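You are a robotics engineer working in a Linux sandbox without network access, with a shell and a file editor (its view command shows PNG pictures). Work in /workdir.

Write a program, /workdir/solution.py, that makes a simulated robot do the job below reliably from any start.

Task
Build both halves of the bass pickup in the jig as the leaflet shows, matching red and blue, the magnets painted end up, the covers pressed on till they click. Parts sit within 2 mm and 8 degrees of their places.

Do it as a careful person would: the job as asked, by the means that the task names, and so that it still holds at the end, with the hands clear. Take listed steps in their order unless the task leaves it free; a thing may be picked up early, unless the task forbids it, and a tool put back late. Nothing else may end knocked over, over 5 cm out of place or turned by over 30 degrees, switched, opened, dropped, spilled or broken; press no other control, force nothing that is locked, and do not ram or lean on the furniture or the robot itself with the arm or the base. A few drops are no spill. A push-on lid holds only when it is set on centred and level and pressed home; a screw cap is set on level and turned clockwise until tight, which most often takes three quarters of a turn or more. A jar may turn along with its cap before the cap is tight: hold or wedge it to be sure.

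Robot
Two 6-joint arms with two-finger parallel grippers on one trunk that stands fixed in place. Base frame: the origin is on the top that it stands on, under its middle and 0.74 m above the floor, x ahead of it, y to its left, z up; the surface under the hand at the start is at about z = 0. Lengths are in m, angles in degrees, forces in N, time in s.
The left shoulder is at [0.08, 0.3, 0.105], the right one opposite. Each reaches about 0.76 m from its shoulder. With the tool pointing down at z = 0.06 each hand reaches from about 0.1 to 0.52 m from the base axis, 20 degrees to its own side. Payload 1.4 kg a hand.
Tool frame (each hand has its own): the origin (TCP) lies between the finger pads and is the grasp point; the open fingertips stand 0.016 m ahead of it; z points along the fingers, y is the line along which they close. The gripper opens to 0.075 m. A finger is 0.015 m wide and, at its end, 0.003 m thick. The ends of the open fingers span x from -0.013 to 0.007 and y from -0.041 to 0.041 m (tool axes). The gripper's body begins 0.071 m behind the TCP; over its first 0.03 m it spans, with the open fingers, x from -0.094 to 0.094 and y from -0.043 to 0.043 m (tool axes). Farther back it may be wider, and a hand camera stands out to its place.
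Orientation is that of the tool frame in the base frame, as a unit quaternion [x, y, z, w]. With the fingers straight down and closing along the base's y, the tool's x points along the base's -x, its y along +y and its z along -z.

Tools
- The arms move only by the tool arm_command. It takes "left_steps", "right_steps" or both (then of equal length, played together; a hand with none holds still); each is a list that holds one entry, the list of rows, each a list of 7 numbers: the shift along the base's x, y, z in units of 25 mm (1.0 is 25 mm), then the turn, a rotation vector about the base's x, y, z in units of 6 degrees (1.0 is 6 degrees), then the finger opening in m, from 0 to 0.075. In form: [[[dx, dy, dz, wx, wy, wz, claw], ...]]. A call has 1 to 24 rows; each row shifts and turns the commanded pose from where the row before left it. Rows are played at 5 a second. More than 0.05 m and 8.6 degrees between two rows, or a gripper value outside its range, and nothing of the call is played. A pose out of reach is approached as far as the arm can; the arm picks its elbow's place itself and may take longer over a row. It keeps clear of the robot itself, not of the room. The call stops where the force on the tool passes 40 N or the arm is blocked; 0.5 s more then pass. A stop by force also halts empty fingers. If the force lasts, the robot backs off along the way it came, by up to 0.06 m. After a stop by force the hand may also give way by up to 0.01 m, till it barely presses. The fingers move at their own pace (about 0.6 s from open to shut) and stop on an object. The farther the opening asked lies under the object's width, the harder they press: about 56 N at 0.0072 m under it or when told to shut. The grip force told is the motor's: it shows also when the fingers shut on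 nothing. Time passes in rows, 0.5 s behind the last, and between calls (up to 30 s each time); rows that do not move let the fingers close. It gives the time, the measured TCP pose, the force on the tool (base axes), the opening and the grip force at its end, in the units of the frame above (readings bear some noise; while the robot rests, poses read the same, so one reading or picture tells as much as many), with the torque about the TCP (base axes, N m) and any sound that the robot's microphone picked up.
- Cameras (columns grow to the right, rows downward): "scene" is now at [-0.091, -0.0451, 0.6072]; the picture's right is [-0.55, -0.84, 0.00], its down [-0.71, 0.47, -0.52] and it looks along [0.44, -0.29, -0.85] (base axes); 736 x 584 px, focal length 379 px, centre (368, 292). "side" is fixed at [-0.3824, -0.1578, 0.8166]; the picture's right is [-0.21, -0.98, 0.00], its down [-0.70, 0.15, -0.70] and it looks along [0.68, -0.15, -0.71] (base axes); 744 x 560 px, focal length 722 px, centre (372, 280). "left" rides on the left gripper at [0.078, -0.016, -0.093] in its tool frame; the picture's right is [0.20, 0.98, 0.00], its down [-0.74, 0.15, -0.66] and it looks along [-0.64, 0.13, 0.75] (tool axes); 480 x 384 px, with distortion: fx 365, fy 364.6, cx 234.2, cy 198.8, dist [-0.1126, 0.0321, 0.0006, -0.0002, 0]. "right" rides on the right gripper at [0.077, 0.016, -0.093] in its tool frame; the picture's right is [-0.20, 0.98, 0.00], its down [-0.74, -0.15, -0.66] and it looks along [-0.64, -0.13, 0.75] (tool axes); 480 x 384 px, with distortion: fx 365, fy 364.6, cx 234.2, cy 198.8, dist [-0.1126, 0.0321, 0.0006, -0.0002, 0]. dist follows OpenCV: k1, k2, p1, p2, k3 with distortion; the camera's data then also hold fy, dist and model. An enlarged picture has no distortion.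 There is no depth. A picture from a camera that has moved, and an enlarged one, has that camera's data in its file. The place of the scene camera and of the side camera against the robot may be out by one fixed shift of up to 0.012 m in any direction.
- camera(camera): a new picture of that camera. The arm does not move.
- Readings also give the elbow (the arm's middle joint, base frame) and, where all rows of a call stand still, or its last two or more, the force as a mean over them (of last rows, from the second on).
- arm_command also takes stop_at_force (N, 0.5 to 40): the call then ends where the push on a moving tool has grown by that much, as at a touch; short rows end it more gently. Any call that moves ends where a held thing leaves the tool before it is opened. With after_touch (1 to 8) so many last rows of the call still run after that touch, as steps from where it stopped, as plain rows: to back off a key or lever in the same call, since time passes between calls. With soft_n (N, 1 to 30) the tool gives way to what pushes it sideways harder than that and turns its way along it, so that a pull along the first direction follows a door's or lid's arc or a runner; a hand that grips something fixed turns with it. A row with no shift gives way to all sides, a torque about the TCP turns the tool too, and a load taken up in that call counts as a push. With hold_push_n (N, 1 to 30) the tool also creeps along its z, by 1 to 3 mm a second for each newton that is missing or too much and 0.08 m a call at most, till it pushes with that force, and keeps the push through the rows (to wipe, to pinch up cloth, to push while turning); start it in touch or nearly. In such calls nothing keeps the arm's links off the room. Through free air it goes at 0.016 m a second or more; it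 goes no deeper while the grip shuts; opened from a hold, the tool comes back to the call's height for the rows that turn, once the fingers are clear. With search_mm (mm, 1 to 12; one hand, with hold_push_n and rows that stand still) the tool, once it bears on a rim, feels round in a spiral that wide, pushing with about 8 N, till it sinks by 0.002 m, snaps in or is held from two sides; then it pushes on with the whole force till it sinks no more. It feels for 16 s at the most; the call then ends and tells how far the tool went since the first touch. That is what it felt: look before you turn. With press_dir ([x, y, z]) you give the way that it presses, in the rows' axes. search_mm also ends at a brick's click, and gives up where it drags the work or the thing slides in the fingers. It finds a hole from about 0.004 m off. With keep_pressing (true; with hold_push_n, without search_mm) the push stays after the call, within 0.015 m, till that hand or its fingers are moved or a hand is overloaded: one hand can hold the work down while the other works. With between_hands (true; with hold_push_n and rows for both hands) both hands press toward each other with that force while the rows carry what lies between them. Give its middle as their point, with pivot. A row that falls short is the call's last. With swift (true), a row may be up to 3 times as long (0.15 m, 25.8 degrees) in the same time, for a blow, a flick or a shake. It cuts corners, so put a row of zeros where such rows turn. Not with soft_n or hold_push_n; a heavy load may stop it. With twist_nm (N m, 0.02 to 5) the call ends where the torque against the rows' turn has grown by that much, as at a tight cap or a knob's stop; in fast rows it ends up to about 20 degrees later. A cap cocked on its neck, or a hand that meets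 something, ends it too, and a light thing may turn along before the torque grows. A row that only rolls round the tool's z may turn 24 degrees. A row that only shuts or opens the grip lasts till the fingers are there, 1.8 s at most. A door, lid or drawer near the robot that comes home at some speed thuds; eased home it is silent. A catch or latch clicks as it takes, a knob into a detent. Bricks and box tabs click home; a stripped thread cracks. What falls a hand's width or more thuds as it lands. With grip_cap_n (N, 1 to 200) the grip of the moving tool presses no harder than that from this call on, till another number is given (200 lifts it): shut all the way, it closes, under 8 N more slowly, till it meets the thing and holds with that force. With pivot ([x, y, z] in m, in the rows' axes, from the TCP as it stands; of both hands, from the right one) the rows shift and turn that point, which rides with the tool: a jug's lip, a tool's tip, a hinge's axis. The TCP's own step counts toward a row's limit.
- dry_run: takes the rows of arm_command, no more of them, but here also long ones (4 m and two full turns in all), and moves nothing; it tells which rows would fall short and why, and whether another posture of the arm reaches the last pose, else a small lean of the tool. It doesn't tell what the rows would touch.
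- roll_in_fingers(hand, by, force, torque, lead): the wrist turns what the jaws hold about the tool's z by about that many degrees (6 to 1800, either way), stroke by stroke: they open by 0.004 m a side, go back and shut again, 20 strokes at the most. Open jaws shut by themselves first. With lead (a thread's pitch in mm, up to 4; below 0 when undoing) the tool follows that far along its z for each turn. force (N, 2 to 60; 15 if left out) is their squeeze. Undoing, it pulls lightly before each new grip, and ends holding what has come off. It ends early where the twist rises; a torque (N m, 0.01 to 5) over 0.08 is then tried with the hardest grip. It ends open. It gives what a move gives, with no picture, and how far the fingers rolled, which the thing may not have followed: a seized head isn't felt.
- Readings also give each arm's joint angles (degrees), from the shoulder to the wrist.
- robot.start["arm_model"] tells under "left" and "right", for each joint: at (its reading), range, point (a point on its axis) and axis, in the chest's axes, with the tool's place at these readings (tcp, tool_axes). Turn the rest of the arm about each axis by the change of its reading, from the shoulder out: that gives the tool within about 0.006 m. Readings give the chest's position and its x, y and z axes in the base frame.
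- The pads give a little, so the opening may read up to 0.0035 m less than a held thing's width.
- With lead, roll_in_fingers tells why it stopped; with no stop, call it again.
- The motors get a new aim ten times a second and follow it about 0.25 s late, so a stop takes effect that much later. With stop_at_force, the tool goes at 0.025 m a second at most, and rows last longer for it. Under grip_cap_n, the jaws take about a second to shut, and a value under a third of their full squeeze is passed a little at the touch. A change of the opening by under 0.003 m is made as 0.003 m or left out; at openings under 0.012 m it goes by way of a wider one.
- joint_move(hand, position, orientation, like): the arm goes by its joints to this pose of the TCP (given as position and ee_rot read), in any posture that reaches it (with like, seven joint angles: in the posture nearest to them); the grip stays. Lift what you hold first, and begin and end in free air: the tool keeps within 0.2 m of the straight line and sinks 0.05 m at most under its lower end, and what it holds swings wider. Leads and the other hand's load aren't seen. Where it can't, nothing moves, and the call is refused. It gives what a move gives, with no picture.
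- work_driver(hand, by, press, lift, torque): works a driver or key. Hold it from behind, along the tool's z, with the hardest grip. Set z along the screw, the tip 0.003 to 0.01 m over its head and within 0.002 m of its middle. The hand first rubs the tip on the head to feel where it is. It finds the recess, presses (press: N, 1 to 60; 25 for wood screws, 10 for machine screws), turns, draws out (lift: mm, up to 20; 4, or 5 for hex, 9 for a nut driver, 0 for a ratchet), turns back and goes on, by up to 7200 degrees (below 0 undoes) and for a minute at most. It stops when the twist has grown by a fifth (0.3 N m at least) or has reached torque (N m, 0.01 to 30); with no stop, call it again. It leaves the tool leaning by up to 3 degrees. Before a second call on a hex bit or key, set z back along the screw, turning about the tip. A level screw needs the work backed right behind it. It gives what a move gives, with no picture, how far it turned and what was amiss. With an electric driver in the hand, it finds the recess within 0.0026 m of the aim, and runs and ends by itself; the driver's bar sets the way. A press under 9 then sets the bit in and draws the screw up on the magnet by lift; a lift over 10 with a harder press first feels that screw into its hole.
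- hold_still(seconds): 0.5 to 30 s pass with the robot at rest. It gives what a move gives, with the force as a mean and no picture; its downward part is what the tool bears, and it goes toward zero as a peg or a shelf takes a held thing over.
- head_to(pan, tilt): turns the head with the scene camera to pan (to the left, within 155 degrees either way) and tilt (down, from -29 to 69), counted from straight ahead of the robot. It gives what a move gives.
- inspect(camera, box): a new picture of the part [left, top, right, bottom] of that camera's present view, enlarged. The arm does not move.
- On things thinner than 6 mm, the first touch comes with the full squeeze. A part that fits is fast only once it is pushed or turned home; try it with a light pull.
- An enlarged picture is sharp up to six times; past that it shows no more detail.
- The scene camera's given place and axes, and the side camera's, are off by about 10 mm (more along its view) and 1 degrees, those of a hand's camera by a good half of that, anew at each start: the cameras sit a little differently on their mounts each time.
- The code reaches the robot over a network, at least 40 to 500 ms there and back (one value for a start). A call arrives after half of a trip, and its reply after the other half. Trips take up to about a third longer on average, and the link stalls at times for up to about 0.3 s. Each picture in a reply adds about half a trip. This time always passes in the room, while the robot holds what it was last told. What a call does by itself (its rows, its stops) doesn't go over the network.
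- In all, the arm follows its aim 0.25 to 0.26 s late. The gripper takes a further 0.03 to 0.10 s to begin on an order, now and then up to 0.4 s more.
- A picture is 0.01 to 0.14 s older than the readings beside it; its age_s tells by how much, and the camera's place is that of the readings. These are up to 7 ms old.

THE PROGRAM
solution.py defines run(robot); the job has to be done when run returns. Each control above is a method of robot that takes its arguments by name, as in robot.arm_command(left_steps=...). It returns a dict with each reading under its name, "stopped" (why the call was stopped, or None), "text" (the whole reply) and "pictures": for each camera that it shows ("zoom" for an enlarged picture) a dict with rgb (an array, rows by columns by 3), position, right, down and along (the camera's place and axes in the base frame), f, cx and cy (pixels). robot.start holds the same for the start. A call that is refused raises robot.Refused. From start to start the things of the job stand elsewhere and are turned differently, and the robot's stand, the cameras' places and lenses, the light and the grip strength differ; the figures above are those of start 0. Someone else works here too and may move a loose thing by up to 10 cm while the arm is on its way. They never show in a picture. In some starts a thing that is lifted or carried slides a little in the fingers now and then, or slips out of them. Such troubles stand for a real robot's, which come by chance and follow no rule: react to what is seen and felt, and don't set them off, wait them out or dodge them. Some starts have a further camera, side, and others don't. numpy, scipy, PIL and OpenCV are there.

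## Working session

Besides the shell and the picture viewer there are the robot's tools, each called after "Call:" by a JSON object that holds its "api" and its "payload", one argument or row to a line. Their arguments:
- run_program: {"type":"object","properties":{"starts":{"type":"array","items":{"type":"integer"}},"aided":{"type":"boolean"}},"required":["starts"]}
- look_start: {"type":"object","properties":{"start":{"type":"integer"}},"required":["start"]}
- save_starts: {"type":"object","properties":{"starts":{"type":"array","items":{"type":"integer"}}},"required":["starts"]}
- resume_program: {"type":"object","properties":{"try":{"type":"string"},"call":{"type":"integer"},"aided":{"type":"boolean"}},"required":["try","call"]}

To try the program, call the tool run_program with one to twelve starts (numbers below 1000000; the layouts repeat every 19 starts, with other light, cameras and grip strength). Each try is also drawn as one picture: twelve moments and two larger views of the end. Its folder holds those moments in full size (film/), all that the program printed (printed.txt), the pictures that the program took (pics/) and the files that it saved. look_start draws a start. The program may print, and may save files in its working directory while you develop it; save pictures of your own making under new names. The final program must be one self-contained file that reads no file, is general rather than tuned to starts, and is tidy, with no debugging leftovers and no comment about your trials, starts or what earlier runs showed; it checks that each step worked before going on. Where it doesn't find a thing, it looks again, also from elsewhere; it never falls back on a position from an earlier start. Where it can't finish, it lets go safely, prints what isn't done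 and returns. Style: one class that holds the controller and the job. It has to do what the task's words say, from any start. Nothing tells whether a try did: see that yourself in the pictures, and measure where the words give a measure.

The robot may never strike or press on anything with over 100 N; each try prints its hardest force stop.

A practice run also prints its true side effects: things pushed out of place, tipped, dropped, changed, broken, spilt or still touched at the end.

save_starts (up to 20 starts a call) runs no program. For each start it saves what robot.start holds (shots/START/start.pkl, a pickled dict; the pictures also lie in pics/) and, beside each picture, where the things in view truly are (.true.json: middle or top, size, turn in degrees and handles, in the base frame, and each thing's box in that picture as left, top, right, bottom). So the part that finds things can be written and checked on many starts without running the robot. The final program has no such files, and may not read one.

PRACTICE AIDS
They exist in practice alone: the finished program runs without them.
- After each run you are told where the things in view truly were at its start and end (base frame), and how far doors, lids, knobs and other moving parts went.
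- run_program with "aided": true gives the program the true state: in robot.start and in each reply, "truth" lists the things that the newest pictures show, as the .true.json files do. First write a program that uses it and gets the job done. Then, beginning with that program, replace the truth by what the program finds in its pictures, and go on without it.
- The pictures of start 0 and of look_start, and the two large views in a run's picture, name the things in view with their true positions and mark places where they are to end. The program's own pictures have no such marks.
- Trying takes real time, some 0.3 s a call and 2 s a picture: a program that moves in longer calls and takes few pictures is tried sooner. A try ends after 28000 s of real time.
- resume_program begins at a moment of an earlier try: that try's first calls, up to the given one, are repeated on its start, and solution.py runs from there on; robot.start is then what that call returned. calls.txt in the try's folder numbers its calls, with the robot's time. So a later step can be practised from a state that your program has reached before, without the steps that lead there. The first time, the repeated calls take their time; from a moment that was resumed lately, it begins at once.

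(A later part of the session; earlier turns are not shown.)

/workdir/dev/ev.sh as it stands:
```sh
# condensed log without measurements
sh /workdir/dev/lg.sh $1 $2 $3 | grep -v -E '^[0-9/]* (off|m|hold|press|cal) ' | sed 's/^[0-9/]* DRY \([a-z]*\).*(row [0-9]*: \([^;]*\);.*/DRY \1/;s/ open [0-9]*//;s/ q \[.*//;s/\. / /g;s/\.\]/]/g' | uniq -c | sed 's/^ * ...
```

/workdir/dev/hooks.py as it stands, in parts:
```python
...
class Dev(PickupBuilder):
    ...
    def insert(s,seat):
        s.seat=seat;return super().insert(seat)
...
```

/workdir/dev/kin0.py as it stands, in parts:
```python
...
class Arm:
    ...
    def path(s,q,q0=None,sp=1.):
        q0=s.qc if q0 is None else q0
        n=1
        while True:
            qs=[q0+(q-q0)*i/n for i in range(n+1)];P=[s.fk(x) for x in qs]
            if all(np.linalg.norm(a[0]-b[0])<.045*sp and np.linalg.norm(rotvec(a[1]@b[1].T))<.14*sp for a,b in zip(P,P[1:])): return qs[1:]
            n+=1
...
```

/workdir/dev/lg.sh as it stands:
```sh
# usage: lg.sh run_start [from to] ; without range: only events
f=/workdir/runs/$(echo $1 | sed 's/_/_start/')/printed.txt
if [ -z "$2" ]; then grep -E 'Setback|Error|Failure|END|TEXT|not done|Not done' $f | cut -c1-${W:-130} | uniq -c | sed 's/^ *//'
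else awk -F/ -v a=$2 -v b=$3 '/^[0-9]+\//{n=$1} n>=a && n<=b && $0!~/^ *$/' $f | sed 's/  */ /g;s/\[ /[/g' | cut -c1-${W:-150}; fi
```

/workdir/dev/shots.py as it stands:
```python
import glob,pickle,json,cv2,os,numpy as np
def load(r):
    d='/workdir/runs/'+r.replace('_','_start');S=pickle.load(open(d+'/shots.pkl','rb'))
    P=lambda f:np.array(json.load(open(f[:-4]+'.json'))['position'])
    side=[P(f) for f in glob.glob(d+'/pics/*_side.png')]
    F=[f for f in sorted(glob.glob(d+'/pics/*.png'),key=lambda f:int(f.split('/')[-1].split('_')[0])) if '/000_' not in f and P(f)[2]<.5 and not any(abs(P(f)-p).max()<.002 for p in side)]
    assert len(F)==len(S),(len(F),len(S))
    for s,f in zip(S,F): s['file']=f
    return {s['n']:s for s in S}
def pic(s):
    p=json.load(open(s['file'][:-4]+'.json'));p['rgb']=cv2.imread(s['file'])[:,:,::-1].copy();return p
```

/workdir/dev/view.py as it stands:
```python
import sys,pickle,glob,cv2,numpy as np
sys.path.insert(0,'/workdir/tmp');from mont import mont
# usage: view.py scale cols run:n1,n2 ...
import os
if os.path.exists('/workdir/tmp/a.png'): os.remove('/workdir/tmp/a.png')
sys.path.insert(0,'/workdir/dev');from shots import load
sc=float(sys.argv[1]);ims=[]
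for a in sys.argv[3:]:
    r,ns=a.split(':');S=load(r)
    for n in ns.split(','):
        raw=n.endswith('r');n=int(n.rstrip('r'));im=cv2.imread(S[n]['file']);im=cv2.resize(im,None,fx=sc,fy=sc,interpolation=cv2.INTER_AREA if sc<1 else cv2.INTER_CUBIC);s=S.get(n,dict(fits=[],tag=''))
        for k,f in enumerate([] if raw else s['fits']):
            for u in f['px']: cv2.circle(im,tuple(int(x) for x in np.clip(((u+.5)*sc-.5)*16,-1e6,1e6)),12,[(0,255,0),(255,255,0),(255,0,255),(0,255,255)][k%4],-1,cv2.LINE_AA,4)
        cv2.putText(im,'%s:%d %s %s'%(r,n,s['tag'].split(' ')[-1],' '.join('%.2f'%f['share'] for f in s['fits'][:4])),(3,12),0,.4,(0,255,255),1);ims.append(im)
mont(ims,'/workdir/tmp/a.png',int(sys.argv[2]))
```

View /workdir/tmp/a.png

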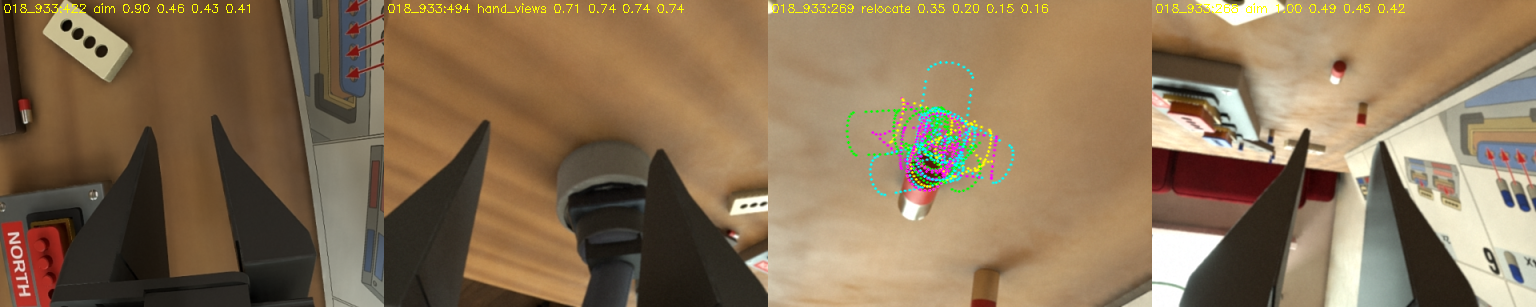

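```bash
cd /workdir && sh dev/ev.sh 018_931 900 1030 | head -20; W=110 sh dev/lg.sh 018_931 689 745 | grep -v off; grep -h ' cal ' runs/018*/printed.txt | sed 's/  */ /g'| cut -c1-90;  python3 dev/view.py 0.8 4 018_931:905r,906r,702,703
```

```text
901/1603 found bmag(435,13,0|1.3)
904/1645 hover magnet [435.2 12.9 0 ] right direct tilt 10 cost 11
906/1645 reloc 0.43 0.53 [0 0 0 0 0 0] mag z 0.0 true [443, 18, -2, -6] -86.0 90
Setback: the magnet is not where it was
908/1652 SEARCH
986/1825 found _pla(77,-225,0|1.2)
989/1833 found _pla(313,-91,18|1.3) _pla(354,-132,18|1.3) _pla(268,-120,14|1.2)
998/1873 found bfal(434,18,-0|0.7)
1001/1878 found _pla(552,-182,3|1.3)
1004/1912 found _cov(386,-201,30|1.3) _pla(257,-110,34|1.4)
8 DRY left
689/1275 hover magnet [561.5 -422. 0. ] right direct tilt 18 open 30 cost 11 q [-14. 52. 39. 71. 90. 2.]
691/1275 reloc 0.94 [-1.6 0.7 0.6 0. 0. -0. ] mag z 0.6 true [564, -418, 0, -1] -43.0 0
694/1278 reloc 0.97 [-1.3 1. -0.4 0. 0. -0. ] mag z 0.2 true [564, -418, 0, -1] -43.0 0
704/1295 hold 0.77 [-0.4 0. -0.3 1. -0.2 -0.3] gap 6.6
704/1295 m 0.77 0.88 [-3.5 -0.8 40.6 -0.7 0.3 0. ] F [0.9 0.4 0.1] true [392, -201, 62, 62] -87.0 0
706/1298 m 0.77 0.89 [-0.4 1.5 16.5 -0.3 0.3 0. ] F [-0.5 -0.2 1.5] true [395, -202, 38, 38] -87.0 1
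712/1305 m 0.77 0.80 [1.3 1.2 14.9 -0.1 -0.1 -0. ] F [0.2 -0.6 0. ] true [397, -203, 36, 36] -87.0 1
718/1313 m 0.77 0.88 [0.1 0.2 9. 0.4 -0. 0. ] F [1.1 0.5 1.3] true [395, -203, 31, 30] -86.0 2
721/1315 hold 0.67 [0.1 -0. 0.1 0.2 2.2 -0. ] gap 6.6
721/1315 m 0.67 0.79 [-5.7 1.7 25.4 1. 2. -0. ] F [-1. 0.6 -0.6] true [395, -204, 42, 41] -86.0 2
723/1318 m 0.67 0.88 [-0.7 0.7 17.9 -0.2 0.4 0. ] F [-0.3 -0.2 3.1] true [398, -208, 35, 34] -85.0 3
729/1326 m 0.67 0.88 [-0.2 0.5 17.9 -0.2 0. 0. ] F [0. 0.6 3. ] true [398, -209, 35, 34] -85.0 3
735/1334 m 0.67 0.88 [0.5 0.9 17.5 0. -0.6 0. ] F [-0.7 0.5 13.1] true [399, -209, 34, 34] -85.0 4
738/1336 hold 0.64 [-0. 0. -0. -0.2 -0.3 0.1] gap 6.6
738/1336 m 0.64 0.77 [4.6 -1.5 22.1 0.5 -0.6 0. ] F [-0.4 -0.8 -0.3] true [399, -210, 42, 42] -85.0 3
740/1339 m 0.64 0.89 [-0.6 0.4 17. -0.3 0.3 0. ] F [-1.3 -0.4 -0.7] true [397, -205, 37, 38] -85.0 3
24/27 cal right 1 0.94 [-2.4 0.1 0.1 1. -0.4 2.3] [ 0.3 -3.9 0.1] [ 79.8 16.6 -89.3]
27/35 cal right 2 0.94 [-1.2 0.4 -0.1 0.6 -0.4 3.6] [ -1.4 -11.4 0.7] [ 79.8 16.6 -89.3]
24/39 cal left 1 0.93 [ 1.5 0.1 0. 0.5 4.2 -1.5] [21.5 -9.3 0. ] [ 68.5 -10.1 -82.9]
27/48 cal left 2 0.93 [ 1.4 0. 0.1 0.6 3.9 -1.6] [22.5 -8.8 0. ] [ 68.5 -10.1 -82.9]
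24/34 cal right 1 0.95 [-0.8 -0. -0. -0.9 2.6 0.8] [-5.3 -8.2 -0.4] [ 76.2 17. -97.8]
27/43 cal right 2 0.95 [-0.1 -0. -0. -1.1 2.7 1.5] [ -4.5 -12.2 -0.6] [ 76.2 17. -97.8]
32/56 cal left 1 0.96 [ 1. 0.6 0.4 1.8 1.7 -1.4] [ 13.9 -14.7 -0.8] [ 81.5 -12.5 -98.2]
35/63 cal left 2 0.96 [ 1.1 0.6 0.4 1.8 1.7 -1.3] [ 14.3 -14.5 -0.9] [ 81.5 -12.5 -98.2]
18/35 cal left 1 0.92 [-0.7 0.2 0.1 -0.3 1.4 0.7] [ 2.2 -1.3 -0.7] [ 84. -19.8 -103.8]
21/42 cal left 2 0.92 [-0.2 0.3 -0. -0.2 1.4 1.2] [ 4.8 1.3 -0.1] [ 84. -19.8 -103.8]
60/101 cal right 1 0.91 [-0.3 0.2 0.1 -0.8 0.5 0.2] [ 1.9 3.5 -0.9] [ 84.1 19.4 -95.1]
63/106 cal right 2 0.91 [-0.4 0.3 0.1 -0.9 0.4 0.1] [ 1.2 3.1 -0.8] [ 84.1 19.4 -95.1]
24/33 cal right 1 0.91 [-0.6 0.1 0.1 0.6 1.7 0.6] [-0.7 0.3 0. ] [ 69.2 12.3 -78. ]
27/41 cal right 2 0.91 [0. 0.1 0. 0.5 1.9 1.2] [-1.3 -2.5 -0.1] [ 69.2 12.3 -78. ]
974/1805 cal left 0 0.95 [0. 0. 0. 0. 0. 0.] [0. 0. 0.] [ 71.8 -12.3 -80. ]
977/1810 cal left 1 0.95 [ 0.3 0.1 0.1 -0.4 1.6 -0.2] [-8.1 -9.6 -0.5] [ 71.8 -12.3 -80. ]
980/1815 cal left 2 0.95 [-0. 0.1 0.1 -0.5 1.5 -0.6] [-10. -10.7 -0.5] [ 71.8 -12.3 -80. ]
24/33 cal right 1 0.96 [ 0.5 0.2 0.2 1.4 0.2 -0.3] [-0.9 10. -0.2] [ 84.2 19.1 -103.8]
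27/41 cal right 2 0.96 [1. 0.3 0.2 1.1 0.1 0.2] [-2.3 7.2 -0.4] [ 84.2 19.1 -103.8]
253/442 cal left 0 0.86 [0. 0. 0. 0. 0. 0.] [0. 0. 0.] [ 80.8 -16.9 -87.7]
256/448 cal left 0 0.86 [0. 0. 0. 0. 0. 0.] [0. 0. 0.] [ 80.8 -16.9 -87.7]
259/452 cal left 0 0.86 [0. 0. 0. 0. 0. 0.] [0. 0. 0.] [ 80.8 -16.9 -87.7]
262/457 cal left 0 0.86 [0. 0. 0. 0. 0. 0.] [0. 0. 0.] [ 80.8 -16.9 -87.7]
265/461 cal left 0 0.86 [0. 0. 0. 0. 0. 0.] [0. 0. 0.] [ 80.8 -16.9 -87.7]
24/35 cal left 1 0.87 [ 0.5 -0.2 -0.2 -4.5 -0.8 -0.4] [-18.8 5.4 -1.3] [ 68.7 -20. -92. ]
27/44 cal left 2 0.87 [-1.4 -0. -0.4 -4.2 -1.1 -2.2] [-24. -3.1 -0.6] [ 68.7 -20. -92. ]
716/1460 cal right 1 0.87 [ 4. 0.4 0.3 2.1 2.5 -5. ] [25.1 0.7 -0.4] [ 66.7 17.7 -84.2]
719/1466 cal right 2 0.87 [ 3. 0.5 0.3 1.9 2.6 -6.2] [18.3 4.3 -0.5] [ 66.7 17.7 -84.2]Traceback (most recent call last):
  File "/workdir/dev/view.py", line 11, in <module>
    raw=n.endswith('r');n=int(n.rstrip('r'));im=cv2.imread(S[n]['file']);im=cv2.resize(im,None,fx=sc,fy=sc,interpolation=cv2.INTER_AREA if sc<1 else cv2.INTER_CUBIC);s=S.get(n,dict(fits=[],tag=''))
                                                           ~^^^
KeyError: 702
```

View /workdir/tmp/a.png

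```text
The path /workdir/tmp/a.png does not exist. Please provide a valid path.
```

```bash
cd /workdir && python3 dev/view.py 1 3 018_931:905r,906r,718,720 018_933:253r,256r; python3 - <<E
import sys;sys.path.insert(0,'dev')
from shots import load
S=load('018_933')
for n in (253,256,259,262,265): print([round(float(f['share']),2) for f in S[n]['fits']])
E
```

```text
[0.62, 0.21, 0.36, 0.38, 0.22, 0.38, 0.62, 0.24, 0.39]
[0.58, 0.27, 0.3, 0.36, 0.23, 0.35, 0.58, 0.33, 0.29]
[0.62, 0.21, 0.36, 0.39, 0.27, 0.32, 0.62, 0.23, 0.39]
[0.64, 0.24, 0.34, 0.4, 0.22, 0.35, 0.63, 0.26, 0.36]
[0.63, 0.3, 0.37, 0.37, 0.22, 0.35, 0.54, 0.22, 0.28]
```

View /workdir/tmp/a.png

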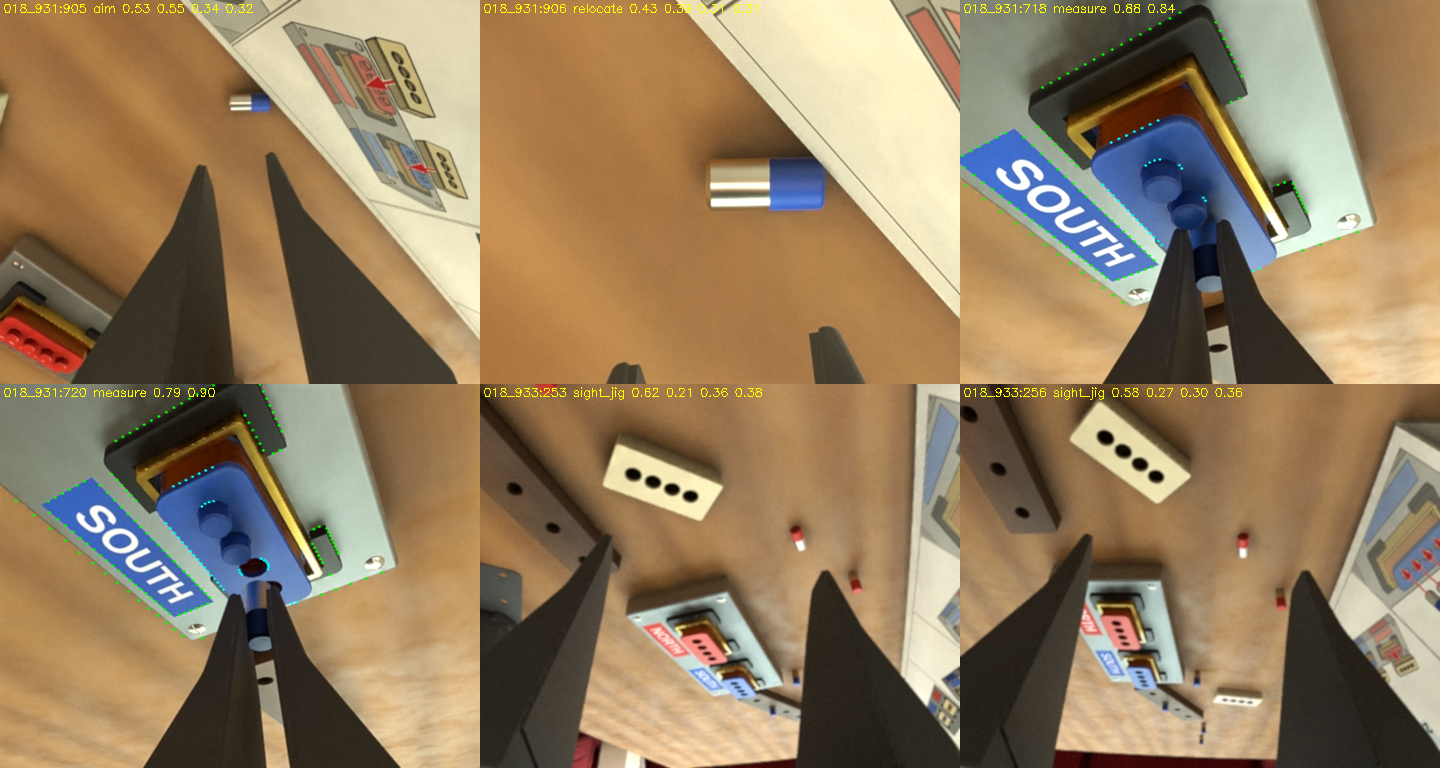

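```bash
cd /workdir; wc -l src/*.py dev/*.py; cat src/a_geometry.py src/b_edges.py src/c_models.py
```

```text
   102 src/a_geometry.py
   160 src/b_edges.py
   154 src/c_models.py
   199 src/d_arm.py
   191 src/e_spot.py
    66 src/f_grasp.py
   154 src/m_motion.py
   191 src/n_look.py
   140 src/o_plan.py
   294 src/p_job.py
     4 src/z_run.py
    19 dev/ed.py
   122 dev/hooks.py
    67 dev/kin0.py
    32 dev/replay.py
    11 dev/shots.py
    18 dev/test_fallen.py
     9 dev/test_mount.py
    31 dev/test_plan.py
    22 dev/test_spot.py
    51 dev/tools.py
    15 dev/view.py
    97 dev/vis0.py
    11 dev/zstat.py
  2160 total
"""Builds both halves of the split bass pickup in its jig.

Lengths are in millimetres and angles in radians, except at the calls to the robot.
Poses are 4x4 matrices. A part's frame lies in the middle of its underside, x along its length.
"""
import heapq
import re
from contextlib import suppress
from itertools import islice, product
from types import SimpleNamespace

import cv2
import numpy as np
from scipy.optimize import least_squares
from scipy.spatial import ConvexHull
from scipy.spatial.transform import Rotation

DEG = np.pi / 180
LEVER = np.array([1, 1, 1, 200, 200, 200])      # weighs turns against shifts
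inv = np.linalg.inv
norm = np.linalg.norm


# ---------------------------------------------------------------- geometry

def pose(x=0.0, y=0.0, z=0.0, rx=0.0, ry=0.0, rz=0.0):
    """The pose with this position and rotation vector."""
    result = np.eye(4)
    result[:3, :3] = cv2.Rodrigues(np.array([rx, ry, rz], float))[0]
    result[:3, 3] = x, y, z
    return result


def coordinates(frame):
    """Position and rotation vector of a pose."""
    r = frame[:3, :3]
    skew = np.array([r[2, 1] - r[1, 2], r[0, 2] - r[2, 0], r[1, 0] - r[0, 1]]) / 2
    sine, cosine = norm(skew), (np.trace(r) - 1) / 2
    if cosine < -0.9:
        return np.r_[frame[:3, 3], Rotation.from_matrix(r).as_rotvec()]
    return np.r_[frame[:3, 3], skew * np.arctan2(sine, cosine) / max(sine, 1e-15)]


def apply(frame, points):
    return np.asarray(points, float) @ frame[:3, :3].T + frame[:3, 3]


def raised(frame, height):
    return pose(z=height) @ frame


def heading(frame):
    return np.arctan2(frame[1, 0], frame[0, 0])


def levelled(frame, height=None):
    return pose(*frame[:2, 3], frame[2, 3] if height is None else height, rz=heading(frame))


def lean(frame):
    """Angle between the frame's z and the vertical."""
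    return np.arccos(np.clip(frame[2, 2], -1, 1))


def apart(frame, other):
    """How far two poses lie apart, their turn counted in."""
    return norm(coordinates(inv(frame) @ other) * LEVER)


def at_height(eye, point, height):
    """The point at that height on the same line of sight."""
    return eye + (point - eye) * (eye[2] - height) / (eye[2] - point[..., 2:])


def wrap(angle, period=2 * np.pi):
    return (angle + period / 2) % period - period / 2


def box(half_x, half_y, low, high):
    return np.array([(x, y, z) for x in (-half_x, half_x) for y in (-half_y, half_y) for z in (low, high)], float)


def planes(corners):
    """The bounding planes (outward normal, offset) of a convex body."""
    return np.unique(ConvexHull(corners).equations.round(6), axis=0)


def outside(body, points):
    """How far at least each point lies outside a convex body given by its planes."""
    return (points @ body[:, :-1].T + body[:, -1]).max(axis=-1)


def hidden(points, bodies, eye=np.zeros(3), margin=0.5):
    """Which points lie, for the eye, in or behind one of the convex bodies."""
    result = np.zeros(len(points), bool)
    for body in bodies:
        slope = (points - eye) @ body[:, :3].T
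        crossing = (margin - body[:, 3] - body[:, :3] @ eye) / np.where(slope == 0, 1e-9, slope)
        enter = np.where(slope < 0, crossing, 0).max(axis=1)
        leave = np.where(slope >= 0, crossing, 1).min(axis=1)
        result |= enter < np.minimum(leave, 1)
    return result


# ---------------------------------------------------------------- fitting edge models to pictures
# An edge model has a row for each sample: point, tangent (the inside lies to its left as the
# camera sees it), the colour direction in which the inside differs (zeros for any) and the
# farthest that it may be sought without being mistaken for a neighbouring edge.

ANY = np.zeros(3)
DARK = np.array([-0.58, -0.58, -0.58])
REDDER = np.array([0.75, -0.6, -0.15])
BLUER = np.array([-0.65, -0.1, 0.75])


def make_view(picture):
    """A picture with its lens data and the camera pose that the robot reports."""
    axes = np.array([picture["right"], picture["down"], picture["along"]]).T
    rgb = np.asarray(picture["rgb"], np.float32)
    return SimpleNamespace(
        rgb=cv2.GaussianBlur(rgb, (0, 0), 0.8),
        size=np.array(rgb.shape[1::-1]),
        focal=np.array([picture["f"], picture.get("fy", picture["f"])]),
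        centre=np.array([picture["cx"], picture["cy"]]) - 0.5,
        dist=np.array(picture.get("dist", np.zeros(5)), float),
        pose=pose(*np.array(picture["position"]) * 1000, *Rotation.from_matrix(axes).as_rotvec()))


def project(view, points):
    """Pixels of points in the camera frame."""
    depth = np.maximum(points[..., 2], 1.0)
    x, y = np.clip(points[..., 0] / depth, -9, 9), np.clip(points[..., 1] / depth, -9, 9)
    if view.dist.any():
        k1, k2, p1, p2, k3 = view.dist
        r = np.minimum(x * x + y * y, 2.0)
        gain = 1 + r * (k1 + r * (k2 + r * k3))
        x, y = x * gain + 2 * p1 * x * y + p2 * (r + 2 * x * x), y * gain + 2 * p2 * x * y + p1 * (r + 2 * y * y)
    return np.stack([x, y], axis=-1) * view.focal + view.centre


def rays(view, pixels):
    """Directions (camera frame, depth 1) of pixels."""
    flat = (np.reshape(pixels, (-1, 1, 2)) - view.centre) / view.focal
    flat = cv2.undistortPoints(flat, np.eye(3), view.dist)[:, 0]
    return np.c_[flat, np.ones(len(flat))]


def on_plane(view, pixels, height):
    """Where the pixels' rays meet the level plane at that height."""
    along = rays(view, pixels) @ view.pose[:3, :3].T
    return view.pose[:3, 3] + along * (height - view.pose[2, 3]) / np.minimum(along[:, 2:], -1e-3)


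def in_picture(view, pixels, border=4):
    return ((pixels > border) & (pixels < view.size - 1 - border)).all(axis=-1)


def sample(image, pixels):
    pixels = np.asarray(pixels, np.float32)
    return cv2.remap(image, pixels[..., 0], pixels[..., 1], cv2.INTER_LINEAR, borderMode=cv2.BORDER_REPLICATE)


def line_edge(start, end, count, colour=ANY, reach=np.inf):
    start, end = np.array(start, float), np.array(end, float)
    points = np.linspace(start, end, count + 2)[1:-1]
    return np.c_[points, np.tile(np.r_[(end - start) / norm(end - start), colour, reach], (count, 1))]


def circle_edge(x, radius, z, colour, count=24, reach=np.inf):
    angle = (np.arange(count) + 0.5) * 2 * np.pi / count
    c, s = np.cos(angle), np.sin(angle)
    return np.c_[x + radius * c, radius * s, np.full(count, z), -s, c, np.tile([0, *colour, reach], (count, 1))]


def rectangle_edge(a, b, z, colour, corner=0.0, spacing=2.0, reach=np.inf):
    """The straight sides of a rectangle with half sizes a, b and rounded corners."""
    c, d = a - corner, b - corner
    sides = (((-c, -b), (c, -b), c), ((a, -d), (a, d), d), ((c, b), (-c, b), c), ((-a, d), (-a, -d), d))
    return np.vstack([line_edge((*p, z), (*q, z), int(2 * half / spacing), colour, reach) for p, q, half in sides])


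def moved(edges, frame):
    return np.c_[apply(frame, edges[:, :3]), edges[:, 3:6] @ frame[:3, :3].T, edges[:, 6:]]


def facing(edges, eye):
    """Cosine between the line of sight and the upright wall under each sample of a level edge."""
    sight = eye - edges[:, :3]
    return (sight[:, 0] * edges[:, 4] - sight[:, 1] * edges[:, 3]) / norm(sight, axis=1)


def silhouette(top_edges, foot, eye):
    """The outline of an upright prism: its foot where the wall faces the eye, else its top."""
    result = top_edges.copy()
    result[facing(top_edges, eye) > 0, 2] = foot
    return result


def find_edges(view, edges, reach):
    """Seeks each sample (camera frame) across its edge: pixel found, normal, and the contrast there."""
    pixels = project(view, edges[:, :3])
    along = project(view, edges[:, :3] + 0.1 * edges[:, 3:6]) - pixels
    along /= norm(along, axis=1, keepdims=True) + 1e-12
    across = np.c_[-along[:, 1], along[:, 0]]
    steps = np.arange(-reach - 2, reach + 3)
    line = pixels[:, None] + across[:, None] * steps[:, None]
    profile = sum(sample(view.rgb, line + shift * along[:, None]) for shift in (-1.5, 0, 1.5)) / 3
    change = (profile[:, :-2] - profile[:, 2:]) / 2
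    colour = edges[:, None, 6:9]
    score = np.where(colour.any(axis=2), (change * colour).sum(axis=2), norm(change, axis=2))
    middle = score[:, 1:-1]
    peaks = middle * ((middle >= score[:, :-2]) & (middle > score[:, 2:])) * np.exp(-0.5 * (steps[2:-2] / reach) ** 2)
    rows, best = np.arange(len(edges)), peaks.argmax(axis=1)
    before, at, after = (score[rows, best + i] for i in range(3))
    offset = steps[2:-2][best] + np.clip(0.5 * (before - after) / np.minimum(before - 2 * at + after, -1e-6), -1, 1)
    return pixels + across * offset[:, None], across, peaks[rows, best]


def fit_edges(view, model, guess, spread, reaches, blockers=(), anchor=None):
    """Fits a thing's pose to a view.

    model(eye) gives the edges, spread how far each of the thing's six coordinates (mm, degrees)
    may lie from the anchor (the guess, unless given), reaches the search distance of each round,
    blockers the bodies that hide edges. The result has the pose, the count of matched samples,
    their share of those in sight, and the share of all that are in sight.
    """
    frame, anchor = guess, guess if anchor is None else anchor
    prior = np.diag((np.array(spread) * np.repeat([1, DEG], 3)) ** -2.0)
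    into_camera, eye = inv(view.pose), view.pose[:3, 3]
    nudges = [pose(*(1e-5 * axis)) for axis in np.eye(6)]
    for reach in reaches:
        every = model(apply(inv(frame), eye))
        seen = apply(into_camera @ frame, every[:, :3])
        scale = view.focal[0] / max(np.median(seen[:, 2]), 50)
        pixel_reach = int(np.clip(reach * scale, 2, 40))
        edges = every[in_picture(view, project(view, seen)) & (every[:, 9] * scale >= pixel_reach)
                      & ~hidden(apply(frame, every[:, :3]), blockers, eye)]
        if len(edges) < 8:
            return SimpleNamespace(pose=guess, count=0, share=0.0, in_sight=0.0)
        pixels, across, contrast = find_edges(view, moved(edges, into_camera @ frame), pixel_reach)
        found, noise = contrast > 1.2, np.hypot(0.6, 0.1 * scale)

        def misses(trial):
            return ((project(view, apply(into_camera @ trial, edges[:, :3])) - pixels) * across).sum(axis=1)

        miss = misses(frame)
        slope = np.stack([(misses(frame @ nudge) - miss) / 1e-5 for nudge in nudges], axis=1)
        for step in range(4):
            width = max(0.7 * pixel_reach * 0.7 ** step, noise)
            weight = found * np.tanh(contrast / 3) / (width * (1 + (miss / width) ** 2)) ** 2 * min(1, 60 / len(edges))
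            pull = slope.T @ (weight * miss) + prior @ coordinates(inv(anchor) @ frame)
            frame = frame @ pose(*-np.linalg.solve(slope.T @ (slope * weight[:, None]) + prior, pull))
            miss = misses(frame)
    count = np.tanh(contrast / 3)[found & (np.abs(miss) < 1.6 * noise)].sum()
    return SimpleNamespace(pose=frame, count=count, share=count / len(edges), in_sight=len(edges) / len(every))


def fit_around(view, model, guess, spread, reaches, blockers=()):
    """The best of several fits that begin a first reach apart."""
    steps = (0, -reaches[0], reaches[0])
    return max((fit_edges(view, model, guess @ pose(x, y), spread, reaches, blockers, guess)
                for x in steps for y in steps), key=lambda fit: fit.count)


# ---------------------------------------------------------------- the things and the hand

SIZES = {"plate": (31, 15, 8), "coil": (28, 12, 14), "magnet": (4, 4, 19), "fallen magnet": (9.5, 4, 8),
         "cover": (31, 15, 12), "holder": (70, 18, 12), "label": (32, 9, 0.2),
         "jig": (100, 45, 18)}                              # half length, half width, height
PART_COUNTS = {"plate": 2, "coil": 2, "magnet": 8, "cover": 2}
JIG_TOP = SIZES["jig"][2]
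NESTS = {"red": (-48, 6.1), "blue": (48, 6.1)}              # beside the label of that colour
LABEL_ROW = -31
HOLES = (-17.25, -5.75, 5.75, 17.25)
PAINT = {"red": REDDER, "blue": BLUER}
PAINT_FOOT = 10.5                                           # a magnet is bare below this height
PAINT_MIDDLES = {"magnet": (0, 0, 14.7), "fallen magnet": (5.2, 0, 4)}
FALLEN = pose(-9.5, 0, 4, ry=np.pi / 2)                     # a magnet's own frame when it lies, painted end toward x
BRACKET_HEIGHT = 3.8
PLATE_FLOOR = 3.0
LEAFLET = np.array([(-210, 0, 0), (210, 0, 0), (210, 135, 265), (-210, 135, 265), (-210, 193, 0), (210, 193, 0)])
GRIPPER_BODY = box(94, 43, -101, -71)
FINGERTIP = 16.0
FINGER = np.array([(-65, -90, 10, 28), (-45, -58, 10, 19), (-8, -24, 8, 5.5),
                   (FINGERTIP, -5, 7, 3)])                  # sections: z, back, front, thickness


def jig_edges(eye, colour=None):
    a, b, wall, end = 31.4, 15.45, 5.6, 17
    c, d = a + wall, b + wall
    sides = (((end, -d), (c - 3, -d), 8), ((c, 3 - d), (c, d - 3), 16), ((c - 3, d), (end, d), 8),
             ((end, d), (end, b), 2), ((end, b), (a, b), 6), ((a, b), (a, -b), 14),
             ((a, -b), (end, -b), 6), ((end, -b), (end, -d), 2))
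    bracket = np.vstack([line_edge((*p, 0), (*q, 0), count, DARK) for p, q, count in sides])
    brackets = np.vstack([moved(bracket, pose(*nest, JIG_TOP + BRACKET_HEIGHT, rz=turn))
                          for nest in NESTS.values() for turn in (0, np.pi)])
    labels = [moved(rectangle_edge(31.95, 9, JIG_TOP, PAINT[name], spacing=3), pose(x, LABEL_ROW))
              for name, (x, _) in NESTS.items()]
    rim = rectangle_edge(99.2, 44.5, JIG_TOP, BLUER, spacing=6)
    return np.vstack([silhouette(brackets, JIG_TOP, eye), *labels, rim[facing(rim, eye) < -0.1]])


def plate_edges(eye, colour=None):
    rim, lip = rectangle_edge(30.8, 14.85, 7.9, ANY, 2), rectangle_edge(28.6, 12.55, 8, ANY, 1, reach=1.3)
    return np.vstack([rim, moved(rim, pose(z=-7.8))[facing(rim, eye) > 0.15], lip,
                      moved(lip, pose(z=PLATE_FLOOR - 8))[facing(lip, eye) < -0.3]])


def coil_edges(eye, colour):
    flange = rectangle_edge(28, 12, 11.8, -DARK if colour == "red" else BLUER, 5, reach=1.2)
    return np.vstack([silhouette(rectangle_edge(28, 12, 14, PAINT[colour], 5), 0, eye),
                      flange[facing(flange, eye) > 0.3], *(circle_edge(x, 4.25, 14, DARK) for x in HOLES)])


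def cover_edges(eye, colour=None):
    brow = rectangle_edge(31, 15, 11.7, ANY, 2, reach=1.6)
    return np.vstack([silhouette(rectangle_edge(31, 15, 11.7, ANY, 2), 0, eye), brow[facing(brow, eye) > 0.25],
                      *(circle_edge(x, 4.74, 12, DARK) for x in HOLES)])


def magnet_edges(eye, colour, foot=1.6, bare_reach=0.5):
    """The painted end's outline, and the bare end, which is faint where it stands and mirrors the table."""
    def near(edges):
        return edges[facing(edges, eye) > 0]

    paint, toward = PAINT[colour], pose(rz=np.arctan2(eye[1], eye[0]))
    slope = (eye[2] - 19) / max(norm(eye[:2]), 1)
    flanks = [line_edge(*[(0, 4 * side, z) for z in heights[::side]], 6, ANY, reach) for side in (1, -1)
              for heights, reach in (((PAINT_FOOT, 18.4), np.inf), ((2, PAINT_FOOT), bare_reach))]
    top = circle_edge(0, 4, 19 - 0.6 * min(abs(slope), 1), paint * np.sign(slope), 32)
    edges = [moved(np.vstack(flanks), toward), top[facing(top, eye) * slope < 0],
             near(circle_edge(0, 4, PAINT_FOOT, paint, 32)), near(circle_edge(0, 4, foot, ANY, reach=bare_reach))]
    if slope > 0.3:
        edges += [near(circle_edge(0, radius, z, ANY, reach=0.35)) for radius, z in ((3.4, 19), (4, 18.4))]
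    return np.vstack(edges)


def fallen_magnet_edges(eye, colour):
    return moved(magnet_edges(apply(inv(FALLEN), eye), colour, 0.7, np.inf), FALLEN)


def holder_edges(eye, colour=None):
    return np.vstack([silhouette(rectangle_edge(70, 18, 12, ANY, 2, spacing=5), 0, eye),
                      *(circle_edge(x, 5, 12, DARK, 12) for x in (-51, -17, 17, 51))])


def leaflet_edges(eye, colour=None):
    return np.vstack([line_edge(LEAFLET[i], LEAFLET[(i + 1) % 4], 30, -DARK) for i in range(4)])


EDGES = {"plate": plate_edges, "coil": coil_edges, "cover": cover_edges, "magnet": magnet_edges,
         "fallen magnet": fallen_magnet_edges, "holder": holder_edges}


def make_thing(kind, colour, frame, trust=2.0):
    return SimpleNamespace(kind=kind, colour=colour, pose=frame, trust=trust)


def sort_of(thing):
    """What part a thing is, however it lies."""
    return thing.kind.split()[-1], thing.colour


def edges_of(thing):
    return lambda eye: EDGES[thing.kind](eye, thing.colour)


def corners_of(thing):
    half_length, half_width, height = SIZES[thing.kind]
    return apply(thing.pose, box(half_length, half_width, 0, height))


def body_of(thing, frame=np.eye(4)):
    return planes(apply(frame, corners_of(thing)))


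def bracket_bodies(jig=np.eye(4)):
    return [planes(apply(jig @ pose(x + side, y, JIG_TOP), box(10, 21, 0, BRACKET_HEIGHT)))
            for x, y in NESTS.values() for side in (-27, 27)]


def finger_edges(eye, gap):
    """The fingers' outline in the tool frame."""
    outer = (((9.74, 18.29, -45), (7.89, 5.02, -8), 20), ((7.89, 4.79, 0), (7, 2.99, 14), 12),
             ((7, 2.52, 14.54), (7, 0.52, 14.54), 2))
    inner = (((7, 0.52, 16), (-4, 0.52, 16), 8), ((-9.29, 0.52, 13), (-39.22, 0.52, -30), 20))
    edges = []
    for side in (1, -1):
        for *ends, count in outer + inner * bool(side * eye[1] < gap / 2 - 3):
            ends = [(x, side * (gap / 2 + y), z) for x, y, z in ends]
            edges.append(line_edge(*ends[::side], count, DARK))
    return np.vstack(edges)


def finger_bodies(gap):
    """The corners of each finger's tip and root in the tool frame."""
    return [np.array([(x, side * (gap / 2 + y), z) for z, back, front, thick in pair
                      for x in (back, front) for y in (0, thick)])
            for side in (1, -1) for pair in (FINGER[1:3], FINGER[2:])]


def hand_balls(gap, camera):
    """Balls (centre, radius) that fill the hand, in the tool frame."""
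    balls = [(x, y, -72, 24) for x in (-75, -44, -12) for y in (-28, 28)]
    balls += [(*camera + (4, 0, -8), 22), (40, 0, -105, 22), (-44, 0, -120, 36), (-44, 0, -166, 40)]
    for z in (14.5, 11, 7, 2, -3, -9, -16, -25, -35, -47, -62):
        back, front, thick = (np.interp(z, FINGER[:, 0], column) for column in FINGER.T[1:])
        balls += [(x, side * (gap + thick) / 2, z, thick / 2)
                  for x in np.linspace(back + thick / 2, front - thick / 2, 5) for side in (1, -1)]
    return np.array(balls, float)


def part_balls(kind):
    """Points round a part's underside, as balls without a radius."""
    half_length, half_width, _ = SIZES[kind]
    return np.array([(x, y, 0, 0) for x in np.linspace(-half_length, half_length, 7) for y in (-half_width, half_width)])
```

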